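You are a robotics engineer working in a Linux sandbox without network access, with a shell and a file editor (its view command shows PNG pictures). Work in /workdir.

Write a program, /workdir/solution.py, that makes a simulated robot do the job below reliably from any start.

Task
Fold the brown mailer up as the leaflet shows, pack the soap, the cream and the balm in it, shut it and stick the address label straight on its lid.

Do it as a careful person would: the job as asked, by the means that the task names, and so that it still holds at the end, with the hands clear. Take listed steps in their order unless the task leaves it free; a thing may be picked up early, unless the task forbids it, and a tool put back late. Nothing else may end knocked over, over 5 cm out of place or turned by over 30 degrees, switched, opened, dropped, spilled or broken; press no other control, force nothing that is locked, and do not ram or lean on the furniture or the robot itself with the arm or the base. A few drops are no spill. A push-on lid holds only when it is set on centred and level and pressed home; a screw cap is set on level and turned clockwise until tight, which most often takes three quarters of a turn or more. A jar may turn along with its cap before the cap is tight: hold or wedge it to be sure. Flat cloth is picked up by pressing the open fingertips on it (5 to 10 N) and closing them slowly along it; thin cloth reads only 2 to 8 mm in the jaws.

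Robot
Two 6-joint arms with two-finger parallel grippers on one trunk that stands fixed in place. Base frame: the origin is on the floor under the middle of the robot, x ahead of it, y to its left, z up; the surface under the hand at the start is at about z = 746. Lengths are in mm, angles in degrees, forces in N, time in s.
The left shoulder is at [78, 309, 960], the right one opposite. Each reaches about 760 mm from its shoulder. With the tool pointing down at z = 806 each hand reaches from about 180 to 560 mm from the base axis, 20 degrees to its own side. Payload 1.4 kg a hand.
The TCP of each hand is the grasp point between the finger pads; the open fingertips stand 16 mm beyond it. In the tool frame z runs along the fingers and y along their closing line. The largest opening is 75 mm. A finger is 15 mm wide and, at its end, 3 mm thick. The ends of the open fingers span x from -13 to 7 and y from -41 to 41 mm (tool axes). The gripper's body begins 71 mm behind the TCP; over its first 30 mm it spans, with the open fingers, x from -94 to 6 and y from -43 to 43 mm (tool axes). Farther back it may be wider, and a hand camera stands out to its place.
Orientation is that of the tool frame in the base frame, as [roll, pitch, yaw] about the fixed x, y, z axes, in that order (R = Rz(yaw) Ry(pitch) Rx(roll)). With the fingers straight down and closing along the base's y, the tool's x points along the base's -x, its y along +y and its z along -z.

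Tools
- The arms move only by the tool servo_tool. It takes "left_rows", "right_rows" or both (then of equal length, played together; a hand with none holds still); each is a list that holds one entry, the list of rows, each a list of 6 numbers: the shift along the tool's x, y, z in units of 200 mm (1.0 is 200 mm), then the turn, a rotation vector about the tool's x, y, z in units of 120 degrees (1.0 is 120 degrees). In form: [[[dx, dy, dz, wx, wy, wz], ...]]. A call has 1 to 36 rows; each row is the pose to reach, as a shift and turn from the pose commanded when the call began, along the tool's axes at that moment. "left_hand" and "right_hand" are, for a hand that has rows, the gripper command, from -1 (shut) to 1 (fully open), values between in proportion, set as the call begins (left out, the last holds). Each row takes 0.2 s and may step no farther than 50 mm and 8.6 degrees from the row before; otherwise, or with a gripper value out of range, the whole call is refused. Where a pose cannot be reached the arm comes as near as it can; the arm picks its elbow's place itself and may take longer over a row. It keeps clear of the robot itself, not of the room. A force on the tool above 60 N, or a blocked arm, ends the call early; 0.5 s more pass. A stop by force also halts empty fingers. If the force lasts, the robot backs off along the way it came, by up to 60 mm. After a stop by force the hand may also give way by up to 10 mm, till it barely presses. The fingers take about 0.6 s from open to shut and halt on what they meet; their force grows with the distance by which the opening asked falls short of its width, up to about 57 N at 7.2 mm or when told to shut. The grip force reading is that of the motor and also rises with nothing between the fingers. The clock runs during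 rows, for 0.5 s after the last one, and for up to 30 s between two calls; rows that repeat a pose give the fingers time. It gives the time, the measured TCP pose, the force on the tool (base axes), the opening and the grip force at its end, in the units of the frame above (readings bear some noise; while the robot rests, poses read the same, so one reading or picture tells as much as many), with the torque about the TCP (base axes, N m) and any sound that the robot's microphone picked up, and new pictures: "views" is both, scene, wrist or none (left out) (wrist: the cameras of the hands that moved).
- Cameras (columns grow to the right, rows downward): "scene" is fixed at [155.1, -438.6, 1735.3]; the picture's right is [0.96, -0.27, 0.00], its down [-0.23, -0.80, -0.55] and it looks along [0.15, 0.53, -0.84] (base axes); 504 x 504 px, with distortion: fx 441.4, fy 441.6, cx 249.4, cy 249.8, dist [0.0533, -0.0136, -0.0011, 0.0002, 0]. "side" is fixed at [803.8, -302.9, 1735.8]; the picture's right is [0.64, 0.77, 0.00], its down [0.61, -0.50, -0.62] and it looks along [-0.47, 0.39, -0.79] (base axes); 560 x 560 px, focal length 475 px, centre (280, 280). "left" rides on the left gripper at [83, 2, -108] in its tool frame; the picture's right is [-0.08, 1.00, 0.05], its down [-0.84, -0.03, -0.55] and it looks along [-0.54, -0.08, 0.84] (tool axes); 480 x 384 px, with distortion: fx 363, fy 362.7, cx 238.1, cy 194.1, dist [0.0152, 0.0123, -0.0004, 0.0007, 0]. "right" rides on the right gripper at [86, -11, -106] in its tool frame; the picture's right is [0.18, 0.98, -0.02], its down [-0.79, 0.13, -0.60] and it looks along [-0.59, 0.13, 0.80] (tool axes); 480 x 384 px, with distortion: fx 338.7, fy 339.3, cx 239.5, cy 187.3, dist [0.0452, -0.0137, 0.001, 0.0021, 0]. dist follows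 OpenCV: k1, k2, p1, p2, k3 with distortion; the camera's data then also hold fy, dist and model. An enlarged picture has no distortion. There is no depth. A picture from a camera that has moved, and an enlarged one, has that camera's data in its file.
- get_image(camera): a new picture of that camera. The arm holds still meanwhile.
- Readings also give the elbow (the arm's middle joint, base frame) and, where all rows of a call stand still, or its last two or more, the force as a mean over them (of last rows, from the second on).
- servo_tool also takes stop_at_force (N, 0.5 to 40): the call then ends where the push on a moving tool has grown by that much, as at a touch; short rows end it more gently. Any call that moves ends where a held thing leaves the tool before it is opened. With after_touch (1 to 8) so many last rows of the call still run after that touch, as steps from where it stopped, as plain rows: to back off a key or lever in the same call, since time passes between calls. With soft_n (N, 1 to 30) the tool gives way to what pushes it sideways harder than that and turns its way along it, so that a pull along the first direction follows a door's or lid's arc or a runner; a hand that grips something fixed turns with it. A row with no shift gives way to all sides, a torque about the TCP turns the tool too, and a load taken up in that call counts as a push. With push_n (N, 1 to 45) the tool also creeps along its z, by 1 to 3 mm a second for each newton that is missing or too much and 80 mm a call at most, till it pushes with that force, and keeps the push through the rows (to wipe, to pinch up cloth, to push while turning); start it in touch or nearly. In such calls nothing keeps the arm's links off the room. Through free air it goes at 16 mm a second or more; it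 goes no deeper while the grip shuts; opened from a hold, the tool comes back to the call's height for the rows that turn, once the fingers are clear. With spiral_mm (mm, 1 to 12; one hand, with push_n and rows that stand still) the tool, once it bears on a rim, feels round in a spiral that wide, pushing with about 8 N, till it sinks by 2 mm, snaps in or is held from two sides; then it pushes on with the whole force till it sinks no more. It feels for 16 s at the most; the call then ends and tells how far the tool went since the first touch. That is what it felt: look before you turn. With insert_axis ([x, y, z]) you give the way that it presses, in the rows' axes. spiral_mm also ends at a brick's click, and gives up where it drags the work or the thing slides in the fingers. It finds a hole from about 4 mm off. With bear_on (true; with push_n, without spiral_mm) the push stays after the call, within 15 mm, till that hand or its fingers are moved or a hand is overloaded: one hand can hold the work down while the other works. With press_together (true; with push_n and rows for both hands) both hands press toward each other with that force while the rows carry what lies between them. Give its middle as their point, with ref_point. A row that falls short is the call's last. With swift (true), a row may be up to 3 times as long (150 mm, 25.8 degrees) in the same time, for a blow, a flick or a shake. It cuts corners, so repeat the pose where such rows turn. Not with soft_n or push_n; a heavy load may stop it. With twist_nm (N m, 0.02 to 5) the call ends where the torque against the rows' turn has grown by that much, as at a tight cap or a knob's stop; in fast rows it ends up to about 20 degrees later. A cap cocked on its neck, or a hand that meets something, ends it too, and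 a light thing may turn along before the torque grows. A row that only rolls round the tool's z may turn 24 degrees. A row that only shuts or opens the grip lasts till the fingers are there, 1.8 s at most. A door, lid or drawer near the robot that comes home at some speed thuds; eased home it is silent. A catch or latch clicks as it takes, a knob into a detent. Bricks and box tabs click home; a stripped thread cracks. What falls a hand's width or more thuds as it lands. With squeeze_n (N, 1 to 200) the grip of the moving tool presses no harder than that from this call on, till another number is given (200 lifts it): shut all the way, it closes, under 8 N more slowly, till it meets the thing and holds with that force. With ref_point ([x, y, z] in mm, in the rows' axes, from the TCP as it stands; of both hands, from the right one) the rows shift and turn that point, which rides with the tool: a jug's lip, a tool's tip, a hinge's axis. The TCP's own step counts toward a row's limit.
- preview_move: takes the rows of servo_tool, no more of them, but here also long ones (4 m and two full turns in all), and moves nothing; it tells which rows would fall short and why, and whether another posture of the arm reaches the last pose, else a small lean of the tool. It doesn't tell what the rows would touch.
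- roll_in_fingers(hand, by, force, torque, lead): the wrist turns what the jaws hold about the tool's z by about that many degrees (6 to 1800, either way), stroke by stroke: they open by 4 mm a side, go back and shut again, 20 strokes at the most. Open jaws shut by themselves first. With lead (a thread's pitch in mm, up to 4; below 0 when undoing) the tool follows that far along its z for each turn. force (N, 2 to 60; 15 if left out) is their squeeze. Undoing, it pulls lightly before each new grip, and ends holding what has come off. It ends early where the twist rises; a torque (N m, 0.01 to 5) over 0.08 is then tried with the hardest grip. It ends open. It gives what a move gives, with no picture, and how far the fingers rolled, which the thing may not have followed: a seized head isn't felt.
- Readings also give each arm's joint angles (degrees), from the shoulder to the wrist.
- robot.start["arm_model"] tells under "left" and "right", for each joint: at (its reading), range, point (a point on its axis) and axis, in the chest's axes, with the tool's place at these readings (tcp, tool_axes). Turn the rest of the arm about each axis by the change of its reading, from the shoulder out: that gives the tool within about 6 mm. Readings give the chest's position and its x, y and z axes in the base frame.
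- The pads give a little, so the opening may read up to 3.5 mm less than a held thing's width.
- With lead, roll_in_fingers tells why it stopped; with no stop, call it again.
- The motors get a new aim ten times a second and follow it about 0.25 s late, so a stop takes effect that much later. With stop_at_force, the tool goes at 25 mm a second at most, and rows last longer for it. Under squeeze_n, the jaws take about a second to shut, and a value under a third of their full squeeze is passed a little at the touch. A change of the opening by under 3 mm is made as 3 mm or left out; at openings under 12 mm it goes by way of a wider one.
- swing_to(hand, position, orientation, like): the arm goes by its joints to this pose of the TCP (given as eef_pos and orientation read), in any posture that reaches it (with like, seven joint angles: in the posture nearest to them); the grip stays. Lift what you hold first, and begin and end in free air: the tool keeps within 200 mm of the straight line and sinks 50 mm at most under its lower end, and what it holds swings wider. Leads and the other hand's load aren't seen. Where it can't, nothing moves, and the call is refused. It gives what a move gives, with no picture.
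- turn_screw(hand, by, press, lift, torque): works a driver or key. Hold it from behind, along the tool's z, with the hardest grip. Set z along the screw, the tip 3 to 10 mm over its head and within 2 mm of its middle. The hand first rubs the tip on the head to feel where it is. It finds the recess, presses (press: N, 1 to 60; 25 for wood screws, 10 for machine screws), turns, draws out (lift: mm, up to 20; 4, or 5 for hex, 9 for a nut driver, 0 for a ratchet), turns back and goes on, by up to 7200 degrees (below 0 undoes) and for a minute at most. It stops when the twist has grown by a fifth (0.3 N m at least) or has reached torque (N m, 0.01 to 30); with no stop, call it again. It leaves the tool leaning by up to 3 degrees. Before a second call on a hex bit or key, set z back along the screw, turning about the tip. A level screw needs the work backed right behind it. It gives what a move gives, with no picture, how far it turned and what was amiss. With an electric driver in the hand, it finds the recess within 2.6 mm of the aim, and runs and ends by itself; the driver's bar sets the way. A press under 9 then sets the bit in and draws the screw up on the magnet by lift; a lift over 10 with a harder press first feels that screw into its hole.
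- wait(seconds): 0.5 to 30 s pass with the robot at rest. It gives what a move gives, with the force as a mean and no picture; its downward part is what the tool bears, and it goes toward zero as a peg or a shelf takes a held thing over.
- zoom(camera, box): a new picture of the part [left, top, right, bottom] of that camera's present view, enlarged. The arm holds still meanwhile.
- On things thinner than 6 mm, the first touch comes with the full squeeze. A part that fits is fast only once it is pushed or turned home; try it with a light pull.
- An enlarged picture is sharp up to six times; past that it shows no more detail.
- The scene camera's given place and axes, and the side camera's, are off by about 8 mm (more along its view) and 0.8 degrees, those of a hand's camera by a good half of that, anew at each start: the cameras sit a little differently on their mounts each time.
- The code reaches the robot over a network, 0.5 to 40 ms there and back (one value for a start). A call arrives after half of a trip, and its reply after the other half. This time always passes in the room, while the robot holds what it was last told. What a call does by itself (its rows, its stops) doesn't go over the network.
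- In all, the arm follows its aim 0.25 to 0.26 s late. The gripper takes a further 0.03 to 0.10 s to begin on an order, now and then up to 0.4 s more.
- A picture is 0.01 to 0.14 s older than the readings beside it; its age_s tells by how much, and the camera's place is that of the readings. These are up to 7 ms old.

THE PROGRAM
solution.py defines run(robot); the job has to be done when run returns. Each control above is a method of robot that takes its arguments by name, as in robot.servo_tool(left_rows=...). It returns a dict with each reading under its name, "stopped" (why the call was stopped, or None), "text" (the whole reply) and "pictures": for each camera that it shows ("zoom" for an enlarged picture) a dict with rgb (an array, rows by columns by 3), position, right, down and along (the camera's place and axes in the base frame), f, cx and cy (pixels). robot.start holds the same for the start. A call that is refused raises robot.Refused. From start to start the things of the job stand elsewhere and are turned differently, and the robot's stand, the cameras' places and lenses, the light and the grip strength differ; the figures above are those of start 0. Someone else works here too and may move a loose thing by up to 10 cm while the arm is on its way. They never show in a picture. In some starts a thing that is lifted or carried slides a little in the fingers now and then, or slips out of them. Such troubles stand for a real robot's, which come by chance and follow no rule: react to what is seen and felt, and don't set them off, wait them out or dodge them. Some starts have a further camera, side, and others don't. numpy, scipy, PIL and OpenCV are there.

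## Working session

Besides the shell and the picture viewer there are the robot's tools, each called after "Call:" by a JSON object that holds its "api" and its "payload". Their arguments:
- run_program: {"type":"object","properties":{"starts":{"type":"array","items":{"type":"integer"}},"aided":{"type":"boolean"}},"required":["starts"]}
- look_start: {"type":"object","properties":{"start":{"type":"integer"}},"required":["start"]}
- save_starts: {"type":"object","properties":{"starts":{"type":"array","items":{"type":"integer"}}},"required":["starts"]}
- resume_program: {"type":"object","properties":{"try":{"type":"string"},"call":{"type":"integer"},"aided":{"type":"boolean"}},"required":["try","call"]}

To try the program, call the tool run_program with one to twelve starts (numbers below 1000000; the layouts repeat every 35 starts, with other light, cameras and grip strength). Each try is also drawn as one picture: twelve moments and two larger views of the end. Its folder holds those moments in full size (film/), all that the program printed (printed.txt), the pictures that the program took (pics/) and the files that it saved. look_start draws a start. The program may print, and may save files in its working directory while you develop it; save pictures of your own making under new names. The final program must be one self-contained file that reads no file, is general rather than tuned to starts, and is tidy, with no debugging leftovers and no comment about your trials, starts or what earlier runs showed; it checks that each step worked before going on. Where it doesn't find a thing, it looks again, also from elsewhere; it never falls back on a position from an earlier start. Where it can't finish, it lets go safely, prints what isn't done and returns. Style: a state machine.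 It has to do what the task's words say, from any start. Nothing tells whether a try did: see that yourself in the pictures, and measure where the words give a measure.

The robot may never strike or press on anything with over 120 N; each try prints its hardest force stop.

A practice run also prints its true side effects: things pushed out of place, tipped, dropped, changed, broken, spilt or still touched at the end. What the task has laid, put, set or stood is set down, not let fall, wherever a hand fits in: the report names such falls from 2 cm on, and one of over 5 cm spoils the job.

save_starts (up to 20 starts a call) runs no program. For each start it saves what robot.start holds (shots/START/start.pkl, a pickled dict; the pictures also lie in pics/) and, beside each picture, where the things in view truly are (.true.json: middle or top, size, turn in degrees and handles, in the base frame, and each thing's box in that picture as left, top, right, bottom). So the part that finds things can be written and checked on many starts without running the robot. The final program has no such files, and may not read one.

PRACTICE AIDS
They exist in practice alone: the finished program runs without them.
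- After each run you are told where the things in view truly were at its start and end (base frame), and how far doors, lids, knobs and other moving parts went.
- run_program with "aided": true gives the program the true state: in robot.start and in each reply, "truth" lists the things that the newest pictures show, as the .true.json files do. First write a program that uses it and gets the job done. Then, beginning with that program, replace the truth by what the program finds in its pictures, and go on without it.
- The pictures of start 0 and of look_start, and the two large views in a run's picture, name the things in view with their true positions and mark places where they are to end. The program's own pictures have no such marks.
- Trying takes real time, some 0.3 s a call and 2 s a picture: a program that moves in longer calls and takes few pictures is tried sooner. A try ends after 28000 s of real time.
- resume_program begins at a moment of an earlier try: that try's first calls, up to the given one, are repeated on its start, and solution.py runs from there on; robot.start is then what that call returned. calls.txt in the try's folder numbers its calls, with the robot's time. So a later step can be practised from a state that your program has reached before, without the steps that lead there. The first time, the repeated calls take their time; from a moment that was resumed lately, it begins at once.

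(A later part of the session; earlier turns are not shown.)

```bash
cd /workdir; cat src/c_rig.py src/d_plan.py
```

```text
from b_card import *  # DEV


# ---------------------------------------------------------------- the arms
# The work frame has the base's axes, with z = 0 on the table top.

TIP = vec(0, 0, 16)
FRICTION = vec(0.15, 0.39, 0.18, 0.14, 0.24, 0.23)
BACKLASH = 0.13
STIFFNESS = vec(78, 78, 74, 14, 14, 11)
# Errors of an arm: joint zeros, joint scales, sag of the wrist, stand, camera mount.
ERROR_MEAN = np.r_[0, 0.6, 0.4, 0, 0, 0, -0.2, 0, -0.4, 0, -0.2, 0, 0.4, 0.1, 0.2, 0.13,
                   0, 0, 0, 0, -0.9, 0, np.zeros(6)]
ERROR_SIGMA = np.r_[1.2, 1.2, 1.2, 2.5, 2.5, 2.5, 0.3, 0.8, 0.6, 0.7, 0.5, 0.2, 0.3, 0.3, 0.1, 0.1,
                    20, 20, 12, 0.4, 0.5, 1.0, 5, 4, 5, 0.4, 0.4, 0.4]
# Half the thickness of the shut fingers along the tool's z.
FINGER_Z, FINGER_HALF = vec(-63, -53, -12, 16), vec(23.3, 23.3, 6.3, 1.9)


class Failure(Exception):
    """A step that cannot be finished."""


def tool_pose(tip, pointing, front):
    """Tool pose with the fingertips at tip, the fingers along pointing and the camera toward front."""
    z = unit(np.asarray(pointing, float))
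    y = unit(np.cross(z, front))
    return tip_pose(tip, np.c_[np.cross(y, z), y, z])


def tip_pose(tip, r):
    return frame(r, np.asarray(tip, float) - r @ TIP)


def shifted(t, d):
    return frame(t[:3, :3], t[:3, 3] + d)


def reading(reply, hand):
    turn = Rotation.from_euler("xyz", reply[hand + "_orientation"], degrees=True)
    return frame(turn.as_matrix(), reply[hand + "_eef_pos"])


class Arm:
    """One arm: what it reads, what it was last told, and where its tool truly is."""

    def __init__(self, start, hand, table):
        self.hand, self.chain = hand, Chain(start, hand)
        self.stand = frame(p=(0, 0, -table))
        self.errors = ERROR_MEAN.copy()
        self.aim = reading(start, hand)
        self.mount = inv(self.aim) @ View(start["pictures"][hand]).pose
        self.way, self.push = np.zeros(6), np.zeros(3)
        self.sights, self.outline = [], None
        self.q, self.slack = self.chain.at, 0.0
        self.read(start)
        self.wanted = self.q

    def read(self, reply):
        seed = np.array(reply[self.hand + "_joint angles"], float)[JOINTS]
        q = self.chain.solve(reading(reply, self.hand), seed)[0]
        self.slack = np.clip(self.slack + (q[0] - self.q[0]) / BACKLASH, -1, 1)
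        self.q = q
        self.opening = reply[self.hand + "_grip_width"]
        self.force = np.array(reply.get(self.hand + "_mean force", reply[self.hand + "_contact_force"]), float)

    def true_pose(self, q, slack, errors=None):
        e = self.errors if errors is None else errors
        tool, points, axes = self.chain.links(q)
        load = (np.cross(apply(tool, vec(-44, 0, -115)) - points[3:5], -0.011 * EZ) * axes[3:5]).sum(1)
        dq = e[:6] + e[6:12] * (q - vec(20, 50, 70, 45, 90, 0)) / 100
        dq[0] -= BACKLASH * slack
        dq[3:5] += e[12:14] * load + e[14:16] * np.tanh(load / 0.1)
        return self.foot(e) @ self.chain.links(q + dq)[0]

    def foot(self, errors):
        """The robot's base frame in the work frame, as this arm finds it."""
        root = self.chain.points[0]
        return self.stand @ frame(rotvec(errors[19:22]), errors[16:19] + root) @ frame(p=-root)

    @property
    def pose(self):
        return self.true_pose(self.q, self.slack)

    @property
    def tip(self):
        return apply(self.pose, TIP)

    @property
    def goal(self):
        return self.true_pose(self.wanted, self.way[0])

    def eye(self, errors=None):
        e = self.errors if errors is None else errors
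        return self.mount @ frame(rotvec(e[25:28]), e[22:25])

    def posture(self, poses):
        """Nearly exact joint readings for many true tool poses, and the places of the arm's joints."""
        foot = self.foot(self.errors)
        q, joints = self.chain.posture(inv(foot) @ np.asarray(poses))
        return q - self.errors[:6], apply(foot, joints)

    def poses(self, postures):
        return self.foot(self.errors) @ self.chain.links(postures + self.errors[:6])[0]

    def lead(self, q, push):
        """How far the joints' commands have to lie ahead for the fingertips to exert this push."""
        tool, points, axes = self.chain.links(q)
        tip = tool[..., None, :3, :3] @ TIP + tool[..., None, :3, 3]
        return np.degrees(np.cross(axes, tip - points) @ push / 1000 / STIFFNESS)

    def joints(self, pose, slack=0.0):
        exact = self.posture(pose)[0]
        q = np.clip(exact, self.chain.low, self.chain.high)
        for _ in range(2):
            q = q + wrap(exact - self.posture(self.true_pose(q, slack))[0])
        return q

    def rows(self, path, pushes):
        """Rows for true tool poses, led so that the soft joints overcome their friction and exert the pushes."""
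        aims = [self.aim]
        for pose, push in zip(path, pushes):
            q = self.joints(pose, self.way[0])
            if self.chain.margin(q) < -3:
                raise Failure(f"the {self.hand} hand cannot reach its next pose")
            way = np.clip(self.way + (q - self.wanted) / 0.12, -1, 1)
            q[0] += BACKLASH * (way[0] - self.way[0])
            self.wanted, self.way = q, way
            self.push = np.array(push, float)
            lead = FRICTION * way + self.lead(q, self.push)
            aim = self.chain.links(np.clip(q + lead, self.chain.low + 1, self.chain.high - 1))[0]
            step = gap(aims[-1], aim)
            excess = max(np.linalg.norm(step[:3]) / 49.5, np.linalg.norm(step[3:]) / 8.5)
            aims.append(aim if excess <= 1 else blend(aims[-1], aim, 1 / excess))
        back, self.aim = inv(aims.pop(0)), aims[-1]
        return [[float(v) for v in np.r_[d[:3, 3] / 200, logrot(d[:3, :3]) / 120]] for d in (back @ a for a in aims)]

    def restart(self):
        self.aim, self.wanted, self.way = self.chain.links(self.q)[0], self.q, np.zeros(6)
        self.push = np.zeros(3)

    def view(self, picture):
        """The hand camera's picture, with its true pose and with the fingers masked."""
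        view = View(picture)
        view.pose = self.pose @ self.eye()
        for s in (1, -1):
            for rim in ([(7, 16), (-7, 16), (7, -12), (-34, -12)], [(7, -12), (-34, -12), (7, -66), (-96, -50)]):
                corners = [(x, s * (self.opening / 2 + k * np.interp(z - 13 * (z < -20), FINGER_Z, FINGER_HALF)), z)
                           for x, z in rim for k in (0, 1)] + [(7, s * (self.opening / 2 + 23.3), -53)] * (rim[0][1] < 0)
                hull = cv2.convexHull(np.round(view.project(np.array(corners), self.eye())).astype(np.int32))
                cv2.fillConvexPoly(view.free, hull, 0)
        body = [(x, y, z) for x in (7, -96) for y in (-62, 62) for z in (-60, -80)]
        cv2.fillConvexPoly(view.free, cv2.convexHull(view.project(np.array(body), self.eye()).astype(np.int32)), 0)
        view.free = cv2.erode(view.free, np.ones((7, 7) if self.outline else (31, 31)))
        return view

    def trace_fingers(self, views):
        """Find the outline of the shut fingers in pictures with different backgrounds."""
        view = views[0]
        light = cv2.GaussianBlur(np.median([v.layers[..., 0] for v in views], axis=0), (0, 0), 0.8)
        z = np.r_[np.arange(12, -10, -2.0), np.arange(-16, -48, -3.0)]
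        half = np.interp(z, FINGER_Z, FINGER_HALF)
        places = np.vstack([np.c_[0 * z + 6.3, s * half, z] for s in (1, -1)] + [[6.1, 0, 15.6]] * 6)
        outward = np.vstack([np.tile(s * EY, (len(z), 1)) for s in (1, -1)] + [unit(EX + EZ)] * 6)
        px = view.project(places, self.mount)
        across = unit(view.project(places + outward, self.mount) - px)
        shifts = np.stack(np.meshgrid(np.arange(-30, 31), np.arange(-30, 31)), -1).reshape(-1, 1, 2)
        contrast = sample(light, px + shifts + 2 * across) - sample(light, px + shifts - 2 * across)
        px = px + shifts[np.argmax(contrast.sum(1))]
        offsets = np.arange(-9, 9.1, 0.5)
        rise = np.gradient(np.exp(sample(light, px[:, None] + offsets[:, None] * across[:, None])), axis=1)
        offset, _ = peaks(offsets, rise / rise.max(), 8)
        self.outline = (view, places, across, px + offset[:, None] * across)

    def calibrate(self):
        """Fit the arm's errors to the camera poses that were measured against the blank."""
        def residual(e):
            parts = [root @ gap(seen, inv(place) @ self.true_pose(q, slack, e) @ self.eye(e))
                     for q, slack, place, seen, root in self.sights]
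            if self.outline:
                view, places, across, found = self.outline
                parts.append(((view.project(places, self.eye(e)) - found) * across).sum(1) / 3)
            return np.concatenate(parts + [(e - ERROR_MEAN) / ERROR_SIGMA])

        count = 6 * len(self.sights)
        for _ in range(2):
            r = residual(self.errors)
            jac = np.stack([(residual(self.errors + d) - r) / 0.01 for d in 0.01 * np.eye(len(ERROR_MEAN))], 1)
            w = np.ones(len(r))
            for _ in range(8):
                step = -np.linalg.solve(jac.T @ (jac * w[:, None]), jac.T @ (w * r))
                misfit = ((r + jac @ step)[:count].reshape(-1, 6) ** 2).mean(1)
                w[:count] = np.repeat(1 / (1 + misfit / 3), 6)
            self.errors = self.errors + step
        return misfit


def steps_between(a, b, shift, turn):
    d = gap(a, b)
    return max(1, math.ceil(np.linalg.norm(d[:3]) / shift), math.ceil(np.linalg.norm(d[3:]) / turn))


def through(start, poses, speed):
    """Row poses along straight lines through the given poses, at about speed mm/s."""
    path = []
    for a, b in zip([start] + list(poses), poses):
        n = steps_between(a, b, min(0.2 * speed, 42), 7.0)
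        at_tip = frame(p=TIP)
        path += [blend(a @ at_tip, b @ at_tip, (i + 1) / n) @ inv(at_tip) for i in range(n)]
    return path


class Rig:
    """Both arms and the cameras, moved and read in the work frame."""

    def __init__(self, robot):
        self.robot = robot
        start = robot.start
        self.table = start["chest position"][2] - 210
        self.arms = {h: Arm(start, h, self.table) for h in HANDS}
        self.fixed = {c: View(p) for c, p in start["pictures"].items() if c not in HANDS}
        for view in self.fixed.values():
            view.pose = shifted(view.pose, -self.table * EZ)
        self.heard = ""

    def call(self, tool, **args):
        reply = getattr(self.robot, tool)(**args)
        if "left_eef_pos" in reply:
            for arm in self.arms.values():
                arm.read(reply)
        self.heard += " ".join(str(v) for k, v in reply.items() if "sound" in k or "heard" in k)
        trace(self, tool, args, reply)  # TRACE
        return reply

    def play(self, paths, grips=None, pushes=None, **options):
        """Run row poses for one or both hands, with a push of the fingertips for each row."""
        count = max(len(p) for p in paths.values())
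        paths = {h: p + p[-1:] * (count - len(p)) for h, p in paths.items()}
        pushes = {h: list((pushes or {}).get(h, [np.zeros(3)])) for h in paths}
        pushes = {h: p + p[-1:] * (count - len(p)) for h, p in pushes.items()}
        first = 0
        for _ in range(count // 36 + 6):
            part = slice(first, min(first + 36, count))
            args = {h + "_rows": [self.arms[h].rows(p[part], pushes[h][part])] for h, p in paths.items()}
            for h, width in (grips or {}).items():
                args[h + "_hand"] = float(np.clip(width / 37.5 - 1, -1, 1))
            reply = self.call("servo_tool", **args, **options)
            stopped = reply["stopped"] or ""
            if "left the tool" in stopped and len(paths) == 1:
                # Card that springs away from the fingers counts as lost; whoever carries checks the grip.
                row = re.search(r"row (\d+)", stopped)
                first = min(first + int(row[1]), part.stop) - 1 if row else part.stop - 1
                self.arms[next(iter(paths))].restart()
                continue
            if stopped or any("out of reach" in key for key in reply):
                for h in paths:
                    self.settle(h, reply)
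                break
            for h in paths:
                if abs(self.arms[h].way[0]) == 1:
                    self.arms[h].slack = self.arms[h].way[0]
            first = part.stop
            if first == count:
                return
        raise Failure(f"a move of the {' and '.join(paths)} hand ended early")

    def settle(self, hand, reply):
        """After a call that ended early, command the hand to where it is."""
        self.arms[hand].restart()
        try:
            self.call("swing_to", hand=hand, position=list(reply[hand + "_eef_pos"]),
                      orientation=list(reply[hand + "_orientation"]))
        except self.robot.Refused:
            pass

    def line(self, hand, poses, speed=100, grip=None, push=(0, 0, 0), **options):
        path = through(self.arms[hand].goal, poses, speed)
        self.play({hand: path}, None if grip is None else {hand: grip}, {hand: [vec(*push)]}, **options)

    def press(self, hand, push, rows=3):
        arm = self.arms[hand]
        self.play({hand: [arm.goal] * rows}, None, {hand: np.linspace(arm.push, push, rows + 1)[1:]})

    def grip(self, hand, width, rows=3, **options):
        self.play({hand: [self.arms[hand].goal] * rows}, {hand: width}, **options)

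    def sweep(self, hand, a, b):
        """Row poses from a to b: the fingertips go straight while the wrist turns the way its joints allow."""
        arm = self.arms[hand]
        qa, qb = arm.joints(a), arm.joints(b)
        pa, pb = apply(a, TIP), apply(b, TIP)
        n = steps_between(a, b, 40, 7.0)
        for _ in range(30):
            path = [tip_pose(pa + s * (pb - pa), arm.true_pose(qa + s * (qb - qa), 0.0)[:3, :3])
                    for s in np.arange(1, n + 1) / n]
            if arm.chain.margin(arm.posture(path)[0]).min() < 1:
                path = [arm.true_pose(qa + s * (qb - qa), 0.0) for s in np.arange(1, n + 1) / n]
            if all(steps_between(p, q, 44, 7.6) == 1 for p, q in zip([a] + path, path)):
                break
            n += 1 + n // 10
        return path

    def picture(self, camera):
        picture = self.call("get_image", camera=camera)["pictures"][camera]
        if camera in HANDS:
            return self.arms[camera].view(picture)
        view = View(picture)
        view.pose = self.fixed[camera].pose
        return view

    def close_up(self, camera, points):
        """An enlarged picture from a fixed camera that takes in these points."""
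        whole = self.fixed[camera]
        px = whole.project(points, whole.pose)
        size = np.array(whole.rgb.shape[1::-1])
        half = np.clip(0.5 * np.ptp(px, axis=0).max() + 6, size.min() / 12, size.min() / 2)
        middle = np.clip(0.5 * (px.min(0) + px.max(0)), half, size - half)
        box = [int(round(v)) for v in np.r_[middle - half, middle + half]]
        view = View(self.call("zoom", camera=camera, box=box)["pictures"]["zoom"])
        view.pose = whole.pose
        return view
from c_rig import *  # DEV


# ---------------------------------------------------------------- room to move

def hand_spheres(opening):
    """Spheres (x, y, z, radius) in tool axes that fill the gripper and its camera."""
    spheres = []
    for z in (14.5, 11.5, 8.5, 5.5, 2, -2, -7, -13, -21, -31, -42, -53):
        r = np.interp(z, FINGER_Z, FINGER_HALF) / 2
        back = np.interp(z, (-53, -46, -33, 16), (-95, -73, -53, -6))
        for x in np.linspace(6.5 - r, back + 1.3 * r, 2 + int((6.5 - back) / (8 + 2 * r))):
            spheres += [(x, s * (opening / 2 + r), z, r + 0.5) for s in (1, -1)]
    reach = max(39, opening / 2 + 24) - 11
    spheres += [(x, y, -74, 14) for x in np.linspace(-4, -85, 4) for y in np.linspace(-reach, reach, 4)]
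    spheres += [(-44, 0, z, 30) for z in (-105, -135)] + [(-80, 0, -98, 17), (84, 0, -120, 21)]
    spheres += [(x, 0, -120, 9) for x in (-5, 15, 35, 55)]
    return np.array(spheres, float)


LINK_BLEND = np.array([np.eye(5)[i] * (1 - s) + np.eye(5)[i + 1] * s for i in (0, 1) for s in np.arange(0, 1, 0.2)]
                      + list(np.eye(5)[2:]))
LINK_RADII = vec(48, 38, 38, 38, 48, 52, 42, 38, 38, 38, 44, 40, 48)


def body_spheres(arm, poses, opening=0.0):
    """Centres (pose, sphere, 3) and radii of the whole arm at these tool poses, and its joints' margins."""
    poses = np.asarray(poses)
    q, joints = arm.posture(poses)
    hand = hand_spheres(opening)
    centres = hand[:, :3] @ np.swapaxes(poses[..., :3, :3], -1, -2) + poses[..., None, :3, 3]
    return np.concatenate([centres, LINK_BLEND @ joints], -2), np.r_[hand[:, 3], LINK_RADII], arm.chain.margin(q)


def box_distance(points, place, half):
    d = np.abs(apply(inv(place), points)) - half
    return np.linalg.norm(np.maximum(d, 0), axis=-1) + np.minimum(d.max(-1), 0)


def plate_gap(arm, q, opening, push=np.zeros(3)):
    """Room left before the robot would refuse these postures as too near its own mounting plate."""
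    tools = arm.chain.links(q + arm.lead(q, push))[0]
    hand = hand_spheres(opening)
    hand = np.vstack([hand[hand[:, 3] > 6], (-44, 0, -175, 38)])
    centres = hand[:, :3] @ np.swapaxes(tools[..., :3, :3], -1, -2) + tools[..., None, :3, 3]
    plate = frame(p=arm.chain.points[0] * vec(1, 0, 1) - 80 * EZ)
    return (box_distance(centres, plate, vec(126, 430, 36)) - hand[:, 3]).min(-1)


def sphere_gap(a, ra, b, rb):
    """Least gap between two sets of spheres; leading axes broadcast."""
    a, b = a.astype(np.float32), b.astype(np.float32)
    d2 = (a * a).sum(-1)[..., :, None] + (b * b).sum(-1)[..., None, :] - 2 * a @ np.swapaxes(b, -1, -2)
    return (np.sqrt(np.maximum(d2, 0)) - (ra[:, None] + rb).astype(np.float32)).min((-1, -2))


def card_distance(points, place, angles, skip=()):
    """Distance of points from the mailer's panels."""
    best = np.full(points.shape[:-1], 90.0)
    for name, t in folded(angles).items():
        if name not in skip:
            p = apply(inv(place @ t), points)
            above = np.maximum(np.abs(p[..., 2] - MID) - MID, 0)
            near = above < best
            beside = PANELS[name].outside(p[near][:, :2])
            best[near] = np.minimum(best[near], np.where(above[near] > 0, np.hypot(above[near], np.maximum(beside, 0)),
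                                                         np.maximum(beside, -6)))
    return best


# How far (mm) a degree of each joint moves the hand.
LEVER = vec(8, 8, 7, 4.5, 3.5, 2)


def joint_line(a, b):
    return np.linspace(a, b, 2 + int(np.linalg.norm((b - a) * LEVER) / 7))[1:]


def search_way(start, goal, free):
    """Corners of a free way in joint space, found by growing a tree from each end."""
    random = np.random.default_rng(0)
    trees = [[(start, None)], [(goal, None)]]

    def grow(tree, aim):
        i = int(np.argmin([np.linalg.norm((aim - q) * LEVER) for q, _ in tree]))
        line = joint_line(tree[i][0], aim)
        count = 0
        for first in range(0, len(line), 12):
            if count == first:
                count += int(np.cumprod(free(line[first:first + 12])).sum())
        if count > 2 or count == len(line):
            tree.append((line[-1 if count == len(line) else count - 2], i))
        return count == len(line)

    def branch(tree, i):
        return [] if i is None else [tree[i][0]] + branch(tree, tree[i][1])

    for turn in range(1500):
        near, far = trees[turn % 2], trees[1 - turn % 2]
        aim = near[random.integers(len(near))][0] + random.normal(size=6) * random.choice((20, 50, 110)) / LEVER
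        if grow(near, aim) and grow(far, aim):
            way = branch(trees[0], -1)[::-1] + branch(trees[1], -1)[1:]
            short = [0]
            while short[-1] < len(way) - 1:
                short.append(next(k for k in range(len(way) - 1, short[-1], -1)
                                  if k == short[-1] + 1 or free(joint_line(way[short[-1]], way[k])).all()))
            return [way[k] for k in short]
    return None


def leaning(heading, tilt, spin):
    """Tool axes with the wrist leant by tilt toward heading and the camera toward about spin (degrees)."""
    return rot(rot(EZ, heading) @ EY, tilt) @ rot(EZ, spin + 180) @ DOWN


def all_leanings():
    turns = []
    for tilt in range(0, 101, 11):
        count = max(1, round(32 * math.sin(math.radians(tilt))))
        turns += [leaning(360 * i / count, tilt, spin) for i in range(count) for spin in range(0, 360, 18)]
    return np.array(turns)


LEANINGS = all_leanings()
STANCES = np.array([leaning(spin, tilt, spin) for spin in range(0, 360, 10) for tilt in range(-30, 31, 10)])


def poses_at(points, turns, spot=TIP):
    """Tool poses with these axes that bring the tool's spot to the points."""
    poses = np.tile(np.eye(4), (len(turns), 1, 1))
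    poses[:, :3, :3], poses[:, :3, 3] = turns, points - turns @ spot
    return poses


def turn_between(a, b):
    """Angles (degrees) between each of the axes a and each of the axes b."""
    return np.degrees(np.arccos(np.clip((a.reshape(-1, 9) @ b.reshape(-1, 9).T - 1) / 2, -1, 1)))
```

```bash
cd /workdir; cat src/e_survey.py src/f_moves.py src/z_dev.py
```

```text
from d_plan import *  # DEV


# ---------------------------------------------------------------- the bench

def other(hand):
    return HANDS[1 - HANDS.index(hand)]


class Bench:
    """What is known of the table, and the moves that any step may use."""

    def __init__(self, robot):
        self.rig = Rig(robot)
        self.arms = self.rig.arms
        self.place = None
        self.angles = {}
        self.obstacles = {}

    def boxes(self):
        """Place and half sizes of all that the hands keep clear of, the robot's own plate included."""
        left, right = (apply(arm.foot(arm.errors), arm.chain.points[0]) for arm in self.arms.values())
        x, y, z = (left + right) / 2
        turn = math.degrees(math.atan2(right[0] - left[0], left[1] - right[1]))
        return [(placed(x, y, turn, z - 74), vec(112, 424, 30)), *self.obstacles.values()]

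    def room(self, hand, poses, opening=0.0, floor=0.0, card=True):
        """Per pose, the least room (mm) to the table, the things on it, the other arm and the joints' ends."""
        centres, radii, margin = body_spheres(self.arms[hand], poses, opening)
        mate = self.arms[other(hand)]
        theirs, their_radii, _ = body_spheres(mate, mate.pose, mate.opening)
        free = centres[..., 2] - floor
        for place, half in self.boxes():
            free = np.minimum(free, box_distance(centres, place, half))
        if card and self.place is not None:
            free = np.minimum(free, card_distance(centres, self.place, self.angles))
        return np.min([(free - radii).min(-1), 6 * margin, sphere_gap(centres, radii, theirs, their_radii) - 10,
                       plate_gap(self.arms[hand], self.arms[hand].posture(poses)[0], opening)], 0)

    def route(self, hand, target, opening):
        """Row poses through free air to the target; it goes over or round what is in the way."""
        arm = self.arms[hand]
        start = arm.goal
        ends = np.minimum(12.0, self.room(hand, [start, target], opening) - 1.5)

        def spare(poses):
            away = np.array([np.linalg.norm(poses[:, :3, 3] - p[:3, 3], axis=1) for p in (start, target)])
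            need = np.minimum(12.0, np.min(ends[:, None] + 0.1 * np.maximum(away - 60, 0), 0))
            return self.room(hand, poses, opening) - need

        for height, back in ((0, 0), (50, 0), (100, 0), (0, 70), (160, 0), (130, 70), (220, 0), (200, 100), (280, 0)):
            exits = [p @ frame(p=(0, 0, -back)) for p in (start, target)]
            over = [shifted(p, EZ * max(0, height - apply(p, TIP)[2])) for p in exits]
            stops = [start, *(self.within_reach(hand, p) for p in (exits[0], *over, exits[1])), target]
            path = [p for a, b in zip(stops, stops[1:]) if np.abs(gap(a, b)).max() > 0.05
                    for p in self.rig.sweep(hand, a, b)] or [target]
            fine = np.array([blend(a, b, s) for a, b in zip([start] + path, path) for s in (0.25, 0.5, 0.75, 1)])
            if spare(fine).min() >= 0:
                return path
        corners = search_way(*arm.posture([start, target])[0], lambda q: spare(arm.poses(q)) >= 0)
        note("search", hand, corners is not None and len(corners), ends)  # TRACE
        if corners is None:
            raise Failure(f"there is no free way for the {hand} hand")
        path = [start]
        for a, b in zip(corners, corners[1:]):
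            leg = arm.poses(joint_line(a, b))
            for pose, after in zip(leg, leg[1:]):
                if steps_between(path[-1], after, 40, 7) > 1:
                    path.append(pose)
            path += [leg[-1]] * 2
        return path[1:-2] + [target]

    def within_reach(self, hand, pose):
        arm = self.arms[hand]
        for _ in range(6):
            q = arm.posture(pose)[0]
            if q[2] > 0:
                break
            pose = shifted(pose, 25 * unit((apply(arm.stand, arm.chain.points[0]) - pose[:3, 3]) * vec(1, 1, 0)))
        if arm.chain.margin(q) > 3:
            return pose
        return arm.true_pose(np.clip(q, arm.chain.low + 3, arm.chain.high - 3), 0.0)

    def go(self, hand, target, grip=None, then=(), speed=60):
        """Travel to the target, then on along straight lines through the poses in then."""
        path = self.route(hand, target, max(self.arms[hand].opening, grip or 0))
        if then:
            path += [target] + through(target, then, speed)
        self.rig.play({hand: path}, None if grip is None else {hand: grip})

    def rest_pose(self, hand):
        return self.arms[hand].true_pose(vec(-35, -8, 112, 68, 90, 0), 0.0)

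    def park(self, *hands):
        self.rig.play({h: self.route(h, self.rest_pose(h), self.arms[h].opening) for h in hands},
                      {h: 0 for h in hands})

    def find_blank(self):
        """Place the flat blank by the fixed cameras, and those cameras by the blank."""
        found = {}
        for camera in self.rig.fixed:
            view = self.rig.picture(camera)
            ahead = placed(400, 0, 0)
            place, _ = search_blank(view, inv(ahead) @ view.pose, (200, 300), np.arange(-180, 180, 3), 5)
            place = ahead @ place
            view = self.rig.close_up(camera, apply(place, cut_edges({})[0] * 1.08))
            place = place @ search_blank(view, inv(place) @ view.pose, (24, 24), np.arange(-4, 4.1), 2)[0]
            seen, _, good, share = fit_camera(view, inv(place) @ view.pose, {}, [25, 25, 15, 1, 1, 2],
                                              [6, 4, 3, 2, 1.5, 1.2])
            note("blank", camera, good, share, place[:2, 3])  # TRACE
            if good > 130 and share > 0.35:
                found[camera] = (good, place, seen)
        if not found:
            return False
        self.place = max(found.values(), key=lambda f: f[0])[1]
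        for camera, (_, _, seen) in found.items():
            self.rig.fixed[camera].pose = self.place @ seen
        self.trusted = list(found)
        return True

    def sight_blank(self, hand, view, wide):
        """Measure the hand camera's pose against the flat blank and keep it for the arm's calibration."""
        arm = self.arms[hand]
        pose = inv(self.place) @ view.pose
        if wide:
            pose = inv(search_blank(view, pose, (70, 70), np.arange(-10.5, 10.6, 1.5), 3)[0]) @ pose
        seen, info, good, share = fit_camera(view, pose, {}, [30, 30, 30, 5, 5, 5], [8, 6, 4, 3, 2, 1.5, 1.2])
        note("sight", hand, good, share, gap(inv(self.place) @ arm.pose, seen @ inv(arm.eye())))  # TRACE
        if good < 60 or share < 0.62:
            return not wide and self.sight_blank(hand, view, True)
        spread = 3 * np.linalg.inv(info + 1e-6 * np.eye(6)) + np.diag([0.3] * 3 + [0.05] * 3) ** 2
        arm.sights.append((arm.q, arm.slack, self.place, seen, np.linalg.cholesky(np.linalg.inv(spread)).T))
        return True

    def calibrate(self, hand):
        """Look at the blank from many sides, to learn where this hand truly is."""
        arm, s = self.arms[hand], SIGN[hand]
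        views = []
        for x, y, z, heading, tilt, spin in (
                (-20, 90, 190, 0, 0, 180), (0, 110, 140, 90, 20, 120), (30, 130, 100, 90, 10, 75),
                (60, 120, 80, 80, 40, 170), (-30, 150, 80, 90, 50, 215), (-20, 60, 90, 100, 40, 270),
                (-50, 0, 110, 180, 35, 260), (20, -40, 120, 0, 0, 225), (-60, -70, 100, 270, 15, 170),
                (-60, 40, 90, 190, 40, 90), (110, 60, 110, 180, 25, 100), (60, 40, 100, 20, 20, 165),
                (-80, 80, 75, 0, 15, 190)):
            tip = self.place[:3, 3] + vec(x, s * y, z)
            options = [tip_pose(tip, leaning(s * heading, tilt * k, s * (180 + (spin - 180) * k)))
                       for k in (1, 0.85, 0.7, 0.5, 0.3)] + [tip_pose(tip, leaning(s * 150, 25, s * 170))]
            usable = np.flatnonzero(self.room(hand, options) > 20)
            if not len(usable):
                continue
            self.go(hand, options[usable[0]])
            views.append(self.rig.picture(hand))
            if len(views) in (3, 8):
                arm.trace_fingers(views)
            if self.sight_blank(hand, views[-1], len(arm.sights) < 5):
                misfit = arm.calibrate()
        if len(arm.sights) < 6 or np.median(misfit) > 4:
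            raise Failure(f"the {hand} hand's camera does not make out the blank")
        note("calibrated", hand, misfit, arm.errors)  # TRACE
from e_survey import *  # DEV


# ---------------------------------------------------------------- planned moves

class Stop:
    """A place for the fingertips, on a face with this normal, while the mailer has these angles."""

    def __init__(self, point, normal, angles, skip=(), lean=180):
        self.point, self.normal, self.angles, self.skip, self.lean = point, normal, angles, skip, lean

    def poses(self, turns, spot=TIP):
        reach = np.abs(self.normal @ turns) @ vec(6.1, 1.9, 0)
        return poses_at(self.point + reach[:, None] * self.normal, turns, spot)


def fork(rim, way, opening, tilt, lean=0.0, out=0.0, up=0.0, depth=0.0):
    """Tool pose astride an edge, which lies so deep on the outer finger's pad. At tilt 90 the fingers
    run along the panel; way tells on which side the camera is."""
    r = rot(EX, -tilt) @ rot(EY, lean) @ leaning(0, 0, 180 if way > 0 else 0)
    return rim @ frame(r, vec(0, out, up) - r @ vec(0, way * opening / 2, TIP[2] - depth))


class Mover(Bench):
    """Moves whose hand orientation is chosen by the room there is."""

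    def strain(self, hand, poses, angles, opening=0.0, skip=(), mate=True, push=np.zeros(3)):
        """Per pose: 0 with ample room, 1 where the arm just touches something or a joint is at its end."""
        arm, poses = self.arms[hand], np.asarray(poses)
        q = arm.posture(poses)[0]
        cost = np.maximum((18 - arm.chain.margin(q)) / 14, (34 - q[:, 2]) / 22)
        cost = np.maximum(cost, (16 - plate_gap(arm, q, opening, push)) / 13)
        near = np.flatnonzero(cost < 1)
        cost[cost >= 1] += 3
        if not len(near):
            return cost
        centres, radii, _ = body_spheres(arm, poses[near], opening)
        want = np.full(len(radii), 20.0)
        spheres = hand_spheres(opening)
        want[:len(spheres)] = np.clip(0.2 * np.hypot(spheres[:, 0], spheres[:, 2] - TIP[2]), 0, 20)
        free = centres[..., 2].copy()
        low = free - radii < 250
        lying = [n for n, t in folded(angles).items() if t[2, 2] > 0.999 and t[2, 3] < 1]
        free[low] = np.minimum(free[low], card_distance(centres[low], self.place, angles, lying + list(skip)))
        for place, half in self.boxes():
            free = np.minimum(free, box_distance(centres, place, half) - 4)
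        lack = ((want - free + radii) / (want + 2.5)).max(-1)
        if mate:
            theirs = self.arms[other(hand)]
            there, their_radii, _ = body_spheres(theirs, theirs.goal, theirs.opening)
            big, bigger = radii > 3, their_radii > 3
            apart = sphere_gap(centres[:, big], radii[big], there[bigger], their_radii[bigger])
            lack = np.maximum(lack, (40 - apart) / 26)
        cost[near] = np.maximum(cost[near], lack)
        return np.maximum(cost, 0)

    def plan(self, hand, stops, liking=None, opening=0.0, spot=TIP, turns=None, mate=True):
        """One tool pose per stop, with much room and little turning from one to the next."""
        turns = self.place[:3, :3] @ (LEANINGS if turns is None else turns)
        extra = np.zeros(len(turns)) if liking is None else liking(turns)
        trail, total = [], None
        for stop in stops:
            poses = stop.poses(turns, spot)
            strain = self.strain(hand, poses, stop.angles, opening, stop.skip, mate)
            good = np.flatnonzero((strain < 1.4) & (-turns[:, 2, 2] >= math.cos(math.radians(stop.lean))))
            if not len(good):
                note("no room at", len(trail), strain.min(), self.strain(hand, poses, stop.angles, opening, stop.skip, False).min())  # TRACE
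                raise Failure(f"the {hand} hand has no room for its move")
            q = self.arms[hand].posture(poses[good])[0]
            cost, before = 2 * strain[good] ** 2 / (1.5 - strain[good]) + extra[good], None
            if trail:
                turn = turn_between(turns[good], trail[-1][0][:, :3, :3])
                step = turn / 150 + (turn / 50) ** 2 + 1e3 * (turn > 36)
                step += total + 1e3 * (np.abs(q[:, None, 5] - trail[-1][1][:, 5]) > 70)
                before = step.argmin(1)
                cost = cost + step.min(1)
            total = cost
            trail.append((poses[good], q, before, strain[good]))
        if total.min() > 1e3:
            raise Failure(f"the {hand} hand has no room for its move")
        i, path, worst = total.argmin(), [], []
        for poses, _, before, strain in trail[::-1]:
            path.append(poses[i])
            worst.append(strain[i])  # TRACE
            i = None if before is None else before[i]
        note("plan", hand, [lean_of(inv(self.place) @ p) for p in path[::-1]], np.array(worst[::-1]))  # TRACE
        return path[::-1]

    def choose(self, hand, options, stages, mate=True, skip=()):
        """The option whose poses have most room. Each stage is (pose of an option, angles, opening)."""
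        strains = np.array([self.strain(hand, [pose(*o) for _, o in options], angles, opening, skip, mate)
                            for pose, angles, opening in stages])
        worst = strains.max(0)
        best = np.argmin(worst ** 2 + 0.2 * strains.mean(0) + 5 * (worst >= 1) + [cost for cost, _ in options])
        note("choose", hand, options[best][1], strains[:, best])  # TRACE
        if worst[best] >= 0.8: k = stages[strains[:, best].argmax()]; "MOCK" in globals() and draw(self, {hand: k[0](*options[best][1])}, k[1], {hand: k[2]}); note(why(self, hand, k[0](*options[best][1]), k[1], k[2], skip))  # TRACE
        if worst[best] >= 1.3:
            raise Failure(f"the {hand} hand has no room for its move")
        return options[best][1]

    def panel(self, name, angles=None):
        return self.place @ folded(self.angles if angles is None else angles)[name]

    def face(self, panel, point, angles=None):
        """Where a point of a panel lies, and the normal of the panel's inner face."""
        t = self.panel(panel, angles)
        return apply(t, point), t[:3, 2]

    def rim(self, panel, point, heading, angles=None):
        """A frame on a panel's edge: x along the edge, y outward, z off the inner face."""
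        return self.panel(panel, angles) @ placed(*point, heading - 90)

    def shape(self, changes):
        return {**self.angles, **changes}

    def hold(self, hand, u, v, force, shapes=(), opening=0.0):
        """Press the mailer on the table, clear of the shapes that it is to take. Open fingers keep it from turning."""
        if abs(v) > WIDTH:
            self.angles.update({f"{hand} {part}": 0.0 for part in ("outer", "top", "inner")})
        stop = Stop(apply(self.place, (u, v, THICK)), EZ, self.angles)
        turns = self.place[:3, :3] @ (STANCES if opening else LEANINGS[LEANINGS[:, 2, 2] < -0.7])
        poses = stop.poses(turns)
        strain = np.max([self.strain(hand, poses, self.shape(a), opening, (), False, -force * EZ)
                         for a in shapes or [{}]], 0)
        centres, radii, _ = body_spheres(self.arms[hand], poses, opening)
        across = (radii - SIGN[hand] * (apply(inv(self.place), centres)[..., 1] - v)).max(1)
        cost = 3 * strain ** 2 + across / 60 + 2 * (1 + turns[:, 2, 2])
        pose = poses[cost.argmin()]
        note("hold", hand, lean_of(inv(self.place) @ pose), strain[cost.argmin()])  # TRACE
        if strain[cost.argmin()] >= 1.3:
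            raise Failure(f"the {hand} hand has no room to hold the mailer")
        raised = math.sin(math.radians(self.angles.get("bottom", 0))) * max(u + DEPTH, 0)
        self.go(hand, shifted(pose, (20 + raised) * EZ), opening, [pose], 40)
        self.rig.press(hand, -force * EZ)

    def lift_off(self, hand, height=25):
        self.rig.press(hand, np.zeros(3), 2)
        self.rig.line(hand, [shifted(self.arms[hand].goal, height * EZ)], 60)

    def shove(self, hand, poses, pushes, speed=60, grip=None):
        """Go through the poses while the fingertips exert the push that belongs to each."""
        arm = self.arms[hand]
        if DEV.get("step") and len(poses) > 2: return [(self.shove(hand, [p], [f], speed, grip), st(self, "step", hand, DEV["step"](arm))) for p, f in zip(poses, pushes)]  # TRACE
        path, forces = [arm.goal], [arm.push]
        for pose, push in zip(poses, pushes):
            leg = through(path[-1], [pose], speed)
            path += leg
            forces += list(np.linspace(forces[-1], push, len(leg) + 1)[1:])
        self.rig.play({hand: path[1:]}, None if grip is None else {hand: grip}, {hand: forces[1:]})

# ---------------------------------------------------------------- development only
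import pickle, base64, zlib, time, traceback
np.set_printoptions(precision=1, suppress=True, linewidth=250)
DEV = dict(calls=0, log=[], notes=[], truth=None, clock=0)
def note(*a):
    DEV['notes'].append('[%d %.0fs] ' % (DEV['calls'], DEV['clock']) + ' '.join('%.2f' % x if isinstance(x, float) else str(x) for x in a))
def trace(rig, tool, args, reply):
    DEV['calls'] += 1
    DEV['clock'] = reply.get('clock', DEV['clock'])
    if 'truth' in reply: DEV['truth'] = reply['truth']
    odd = {k: v for k, v in reply.items() if v and not any(w in k for w in ('text', 'clock', 'stops so', 'stopped in', '_eef', '_orient', 'force', '_torque', '_grip', 'joint', 'elbow', 'chest', 'truth', 'pictures'))}
    if odd and tool not in ('zoom',): note('!!', odd)
    job = DEV.get('job')
    DEV['log'].append(dict(n=DEV['calls'], tool=tool, reply=reply, pose={h: a.pose for h, a in rig.arms.items()}, goal={h: a.goal for h, a in rig.arms.items()},
        aim={h: a.aim for h, a in rig.arms.items()}, eye={h: a.eye() for h, a in rig.arms.items()}, q={h: (a.q, a.slack, a.opening) for h, a in rig.arms.items()}, fixed={c: v.pose for c, v in rig.fixed.items()},
        place=getattr(job, 'place', None), angles=dict(getattr(job, 'angles', {})), wall=time.time()))
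def tr(*names):
    out = []
    for t in DEV['truth'] or []:
        n = t['name'].replace('brown mailer ', '').replace(' wall', '').replace('left ', 'L').replace('right ', 'R')
        if 'now' in t and 'mailer' in t['name'] and (abs(t['now'] - DEV.setdefault('last', {}).get(n, 0)) > 1.5 or n in names):
            out.append('%s=%.0f' % (n, t['now'])); DEV['last'][n] = t['now']
        if n == 'brown mailer':
            b = 'box%s yaw%.0f tilt%s' % ([int(v) for v in t['centre']], t['yaw'] + 90, t['tilt'])
            if b != DEV.get('lastbox'): out.append(b)
            DEV['lastbox'] = b
    return 'TRUE ' + ' '.join(sorted(out))
def lean_of(p):
    z = -p[:3, 2]; heading = math.degrees(math.atan2(z[1], z[0])); tilt = math.degrees(math.acos(np.clip(z[2], -1, 1)))
    x = rot(rot(EZ, heading) @ EY, -tilt) @ p[:3, 0]
    return '%.0f/%.0f/%.0f' % (heading, tilt, math.degrees(math.atan2(x[1], x[0])))
def true_angles():
    return {t['name'][13:].replace(' wall', '').replace('lid wing', 'wing').replace('tuck flap', 'tuck').replace('lid tuck', 'tuck'): t['now'] for t in DEV['truth'] or [] if 'now' in t and 'mailer' in t['name']}
def true_place(job):
    for t in DEV['truth'] or []:
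        if t['name'] == 'brown mailer': return placed(371, -33, 0) @ inv(placed(376, -38, -1)) @ placed(*t['centre'][:2], t['yaw'] + 90)
def st(job, tag, h, spot=TIP):
    a = job.arms[h]; m = inv(job.place)
    note(tag, h[0], 'at', apply(m @ a.pose, spot), 'err', apply(m @ a.pose, spot) - apply(m @ a.goal, spot), 'F', a.force, 'w', a.opening, tr())
def _freeze(o):
    if isinstance(o, View):
        return ('@View', {k: (v.shape if k == 'rgb' else v) for k, v in o.__dict__.items() if k not in ('layers', 'free')})
    if isinstance(o, dict): return {k: _freeze(v) for k, v in o.items()}
    if isinstance(o, (list, tuple)): return type(o)(_freeze(v) for v in o)
    if globals().get(type(o).__name__) is type(o) and hasattr(o, '__dict__'):
        return ('@' + type(o).__name__, {k: _freeze(v) for k, v in o.__dict__.items() if k != 'robot'})
    return o
def _thaw(o):
    if isinstance(o, tuple) and len(o) == 2 and isinstance(o[0], str) and o[0][0] == '@':
        c = globals()[o[0][1:]]; x = c.__new__(c); x.__dict__.update({k: _thaw(v) for k, v in o[1].items()})
        if c is View: x.rgb = np.zeros(x.rgb, np.uint8)
        return x
    if isinstance(o, dict): return {k: _thaw(v) for k, v in o.items()}
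    if isinstance(o, (list, tuple)): return type(o)(_thaw(v) for v in o)
    return o
def checkpoint(job, name):
    pickle.dump((DEV['calls'], _freeze(job.__dict__)), open('ck_%d.pkl' % DEV['calls'], 'wb'))
    note('== CHECKPOINT', name, tr())
def revive(cls, robot):
    if not CHECKPOINT:
        job = cls(robot)
    else:
        DEV['calls'], d = pickle.loads(zlib.decompress(base64.b64decode(CHECKPOINT)))
        job = cls.__new__(cls); job.__dict__.update(_thaw(d)); job.rig.robot = robot; job.arms = job.rig.arms
    DEV['job'] = job
    for a in job.arms.values(): a.__dict__.setdefault('push', np.zeros(3))
    job.obstacles.pop('stand', None)
    return job
def snap(job, size=190, cams=('scene', 'side'), at=(30, 0, 40)):
    for c in cams:
        if c in job.rig.fixed: job.rig.close_up(c, apply(job.place, np.array(at) + size * np.r_[np.eye(3)[:2], -np.eye(3)[:2]]))
def run(robot):
    t = time.time()
    import signal
    def bark(*a): raise RuntimeError('watchdog')
    signal.signal(signal.SIGVTALRM, bark); signal.setitimer(signal.ITIMER_VIRTUAL, 120 if "MOCK" in globals() else 900, 5)
    signal.signal(signal.SIGALRM, bark); signal.setitimer(signal.ITIMER_REAL, 3600, 5)
    try:
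        main(robot)
    except Exception:
        note(" | ".join(l.strip() for l in traceback.format_exc().split("\n") if l.strip(" ~^") and "File" not in l)[-420:])
    note('wall %.0f cpu %.0f' % (time.time() - t, time.process_time()))
    open('notes.txt', 'w').write('\n'.join(DEV['notes']) + '\n')
    pickle.dump(DEV['log'], open('log.pkl', 'wb'))
def true_obstacles(job, n=31):
    T = {'goods': ((484, 365, -88), (55, 130, 26)), 'feeder': ((399, -394, -81), (60, 59, 76)), 'leaflet': ((740, -40, 0), (50, 200, 200))}
    job.obstacles = {k: (placed(*p), vec(*h)) for k, (p, h) in T.items()}
def true_look(job):
    job.rig.call('wait', seconds=0.5)
    if DEV['truth'] is None: return
    job.angles.update(true_angles())
    t = [t for t in DEV['truth'] if t['name'] == 'brown mailer'][0]
    job.angles['bottom'] = t['tilt']
    if t['tilt'] < 3:
        p = true_place(job); d = gap(job.place, p)
        if np.abs(d[:2]).max() > 1.4 or abs(d[5]) > 1.2: job.place = p
        note('look', d[[0, 1, 5]], tr())
def draw(job, poses=None, angles=None, openings=None, name='/workdir/view/d.png', k=1.0):
    out = []; m = inv(job.place); angles = job.angles if angles is None else angles
    for ax in (np.array([[0, -1, 0], [-1, 0, 0]]), np.array([[0, -1, 0], [0, 0, -1]]), np.array([[-1, 0, 0], [0, 0, -1]])):
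        im = np.full((420, 460, 3), 255, np.uint8); c = vec(230, 210 if ax[1, 0] else 390)
        P = lambda p: np.round(k * np.asarray(p) @ ax.T + c).astype(np.int32)
        for h, col in zip(HANDS, ((0, 0, 220), (220, 90, 0))):
            a = job.arms[h]; ce, ra, _ = body_spheres(a, (poses or {}).get(h, a.goal), (openings or {}).get(h, a.opening))
            for p, r in zip(P(apply(m, ce)), ra): cv2.circle(im, tuple(map(int, p)), max(1, int(k * r)), col, 1)
        for n, t in folded(angles).items(): cv2.polylines(im, [P(apply(t, np.c_[PANELS[n].outline, np.full(len(PANELS[n].outline), MID)]))], True, (0, 90, 0), 2)
        for pl, half in job.boxes():
            cv2.polylines(im, [cv2.convexHull(P(apply(m @ pl, np.array([(x, y, z) for x in (1, -1) for y in (1, -1) for z in (1, -1)]) * half)))], True, (120, 120, 120), 1)
        out.append(im)
    cv2.imwrite(name, np.hstack(out))
def why(job, hand, pose, angles, opening=0.0, skip=()):
    arm = job.arms[hand]; q = arm.posture(pose)[0]; c, r, m = body_spheres(arm, pose, opening)
    t = job.arms[other(hand)]; tc, tr_, _ = body_spheres(t, t.goal, t.opening); big = r > 3
    card = {n: (card_distance(c[big], job.place, angles, [k for k in PANELS if k != n]) - r[big]).min() for n in PANELS if n not in skip}
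    n = min(card, key=card.get)
    box = [int((box_distance(c, *b) - r).min()) for b in job.boxes()]
    return 'q%s margin %.0f plate %.0f table %.0f mate %.0f %s %.0f boxes %s' % (q.round().astype(int), m, plate_gap(arm, q, opening), (c[big, 2] - r[big]).min(), sphere_gap(c, r, tc, tr_), n, card[n], box)
```

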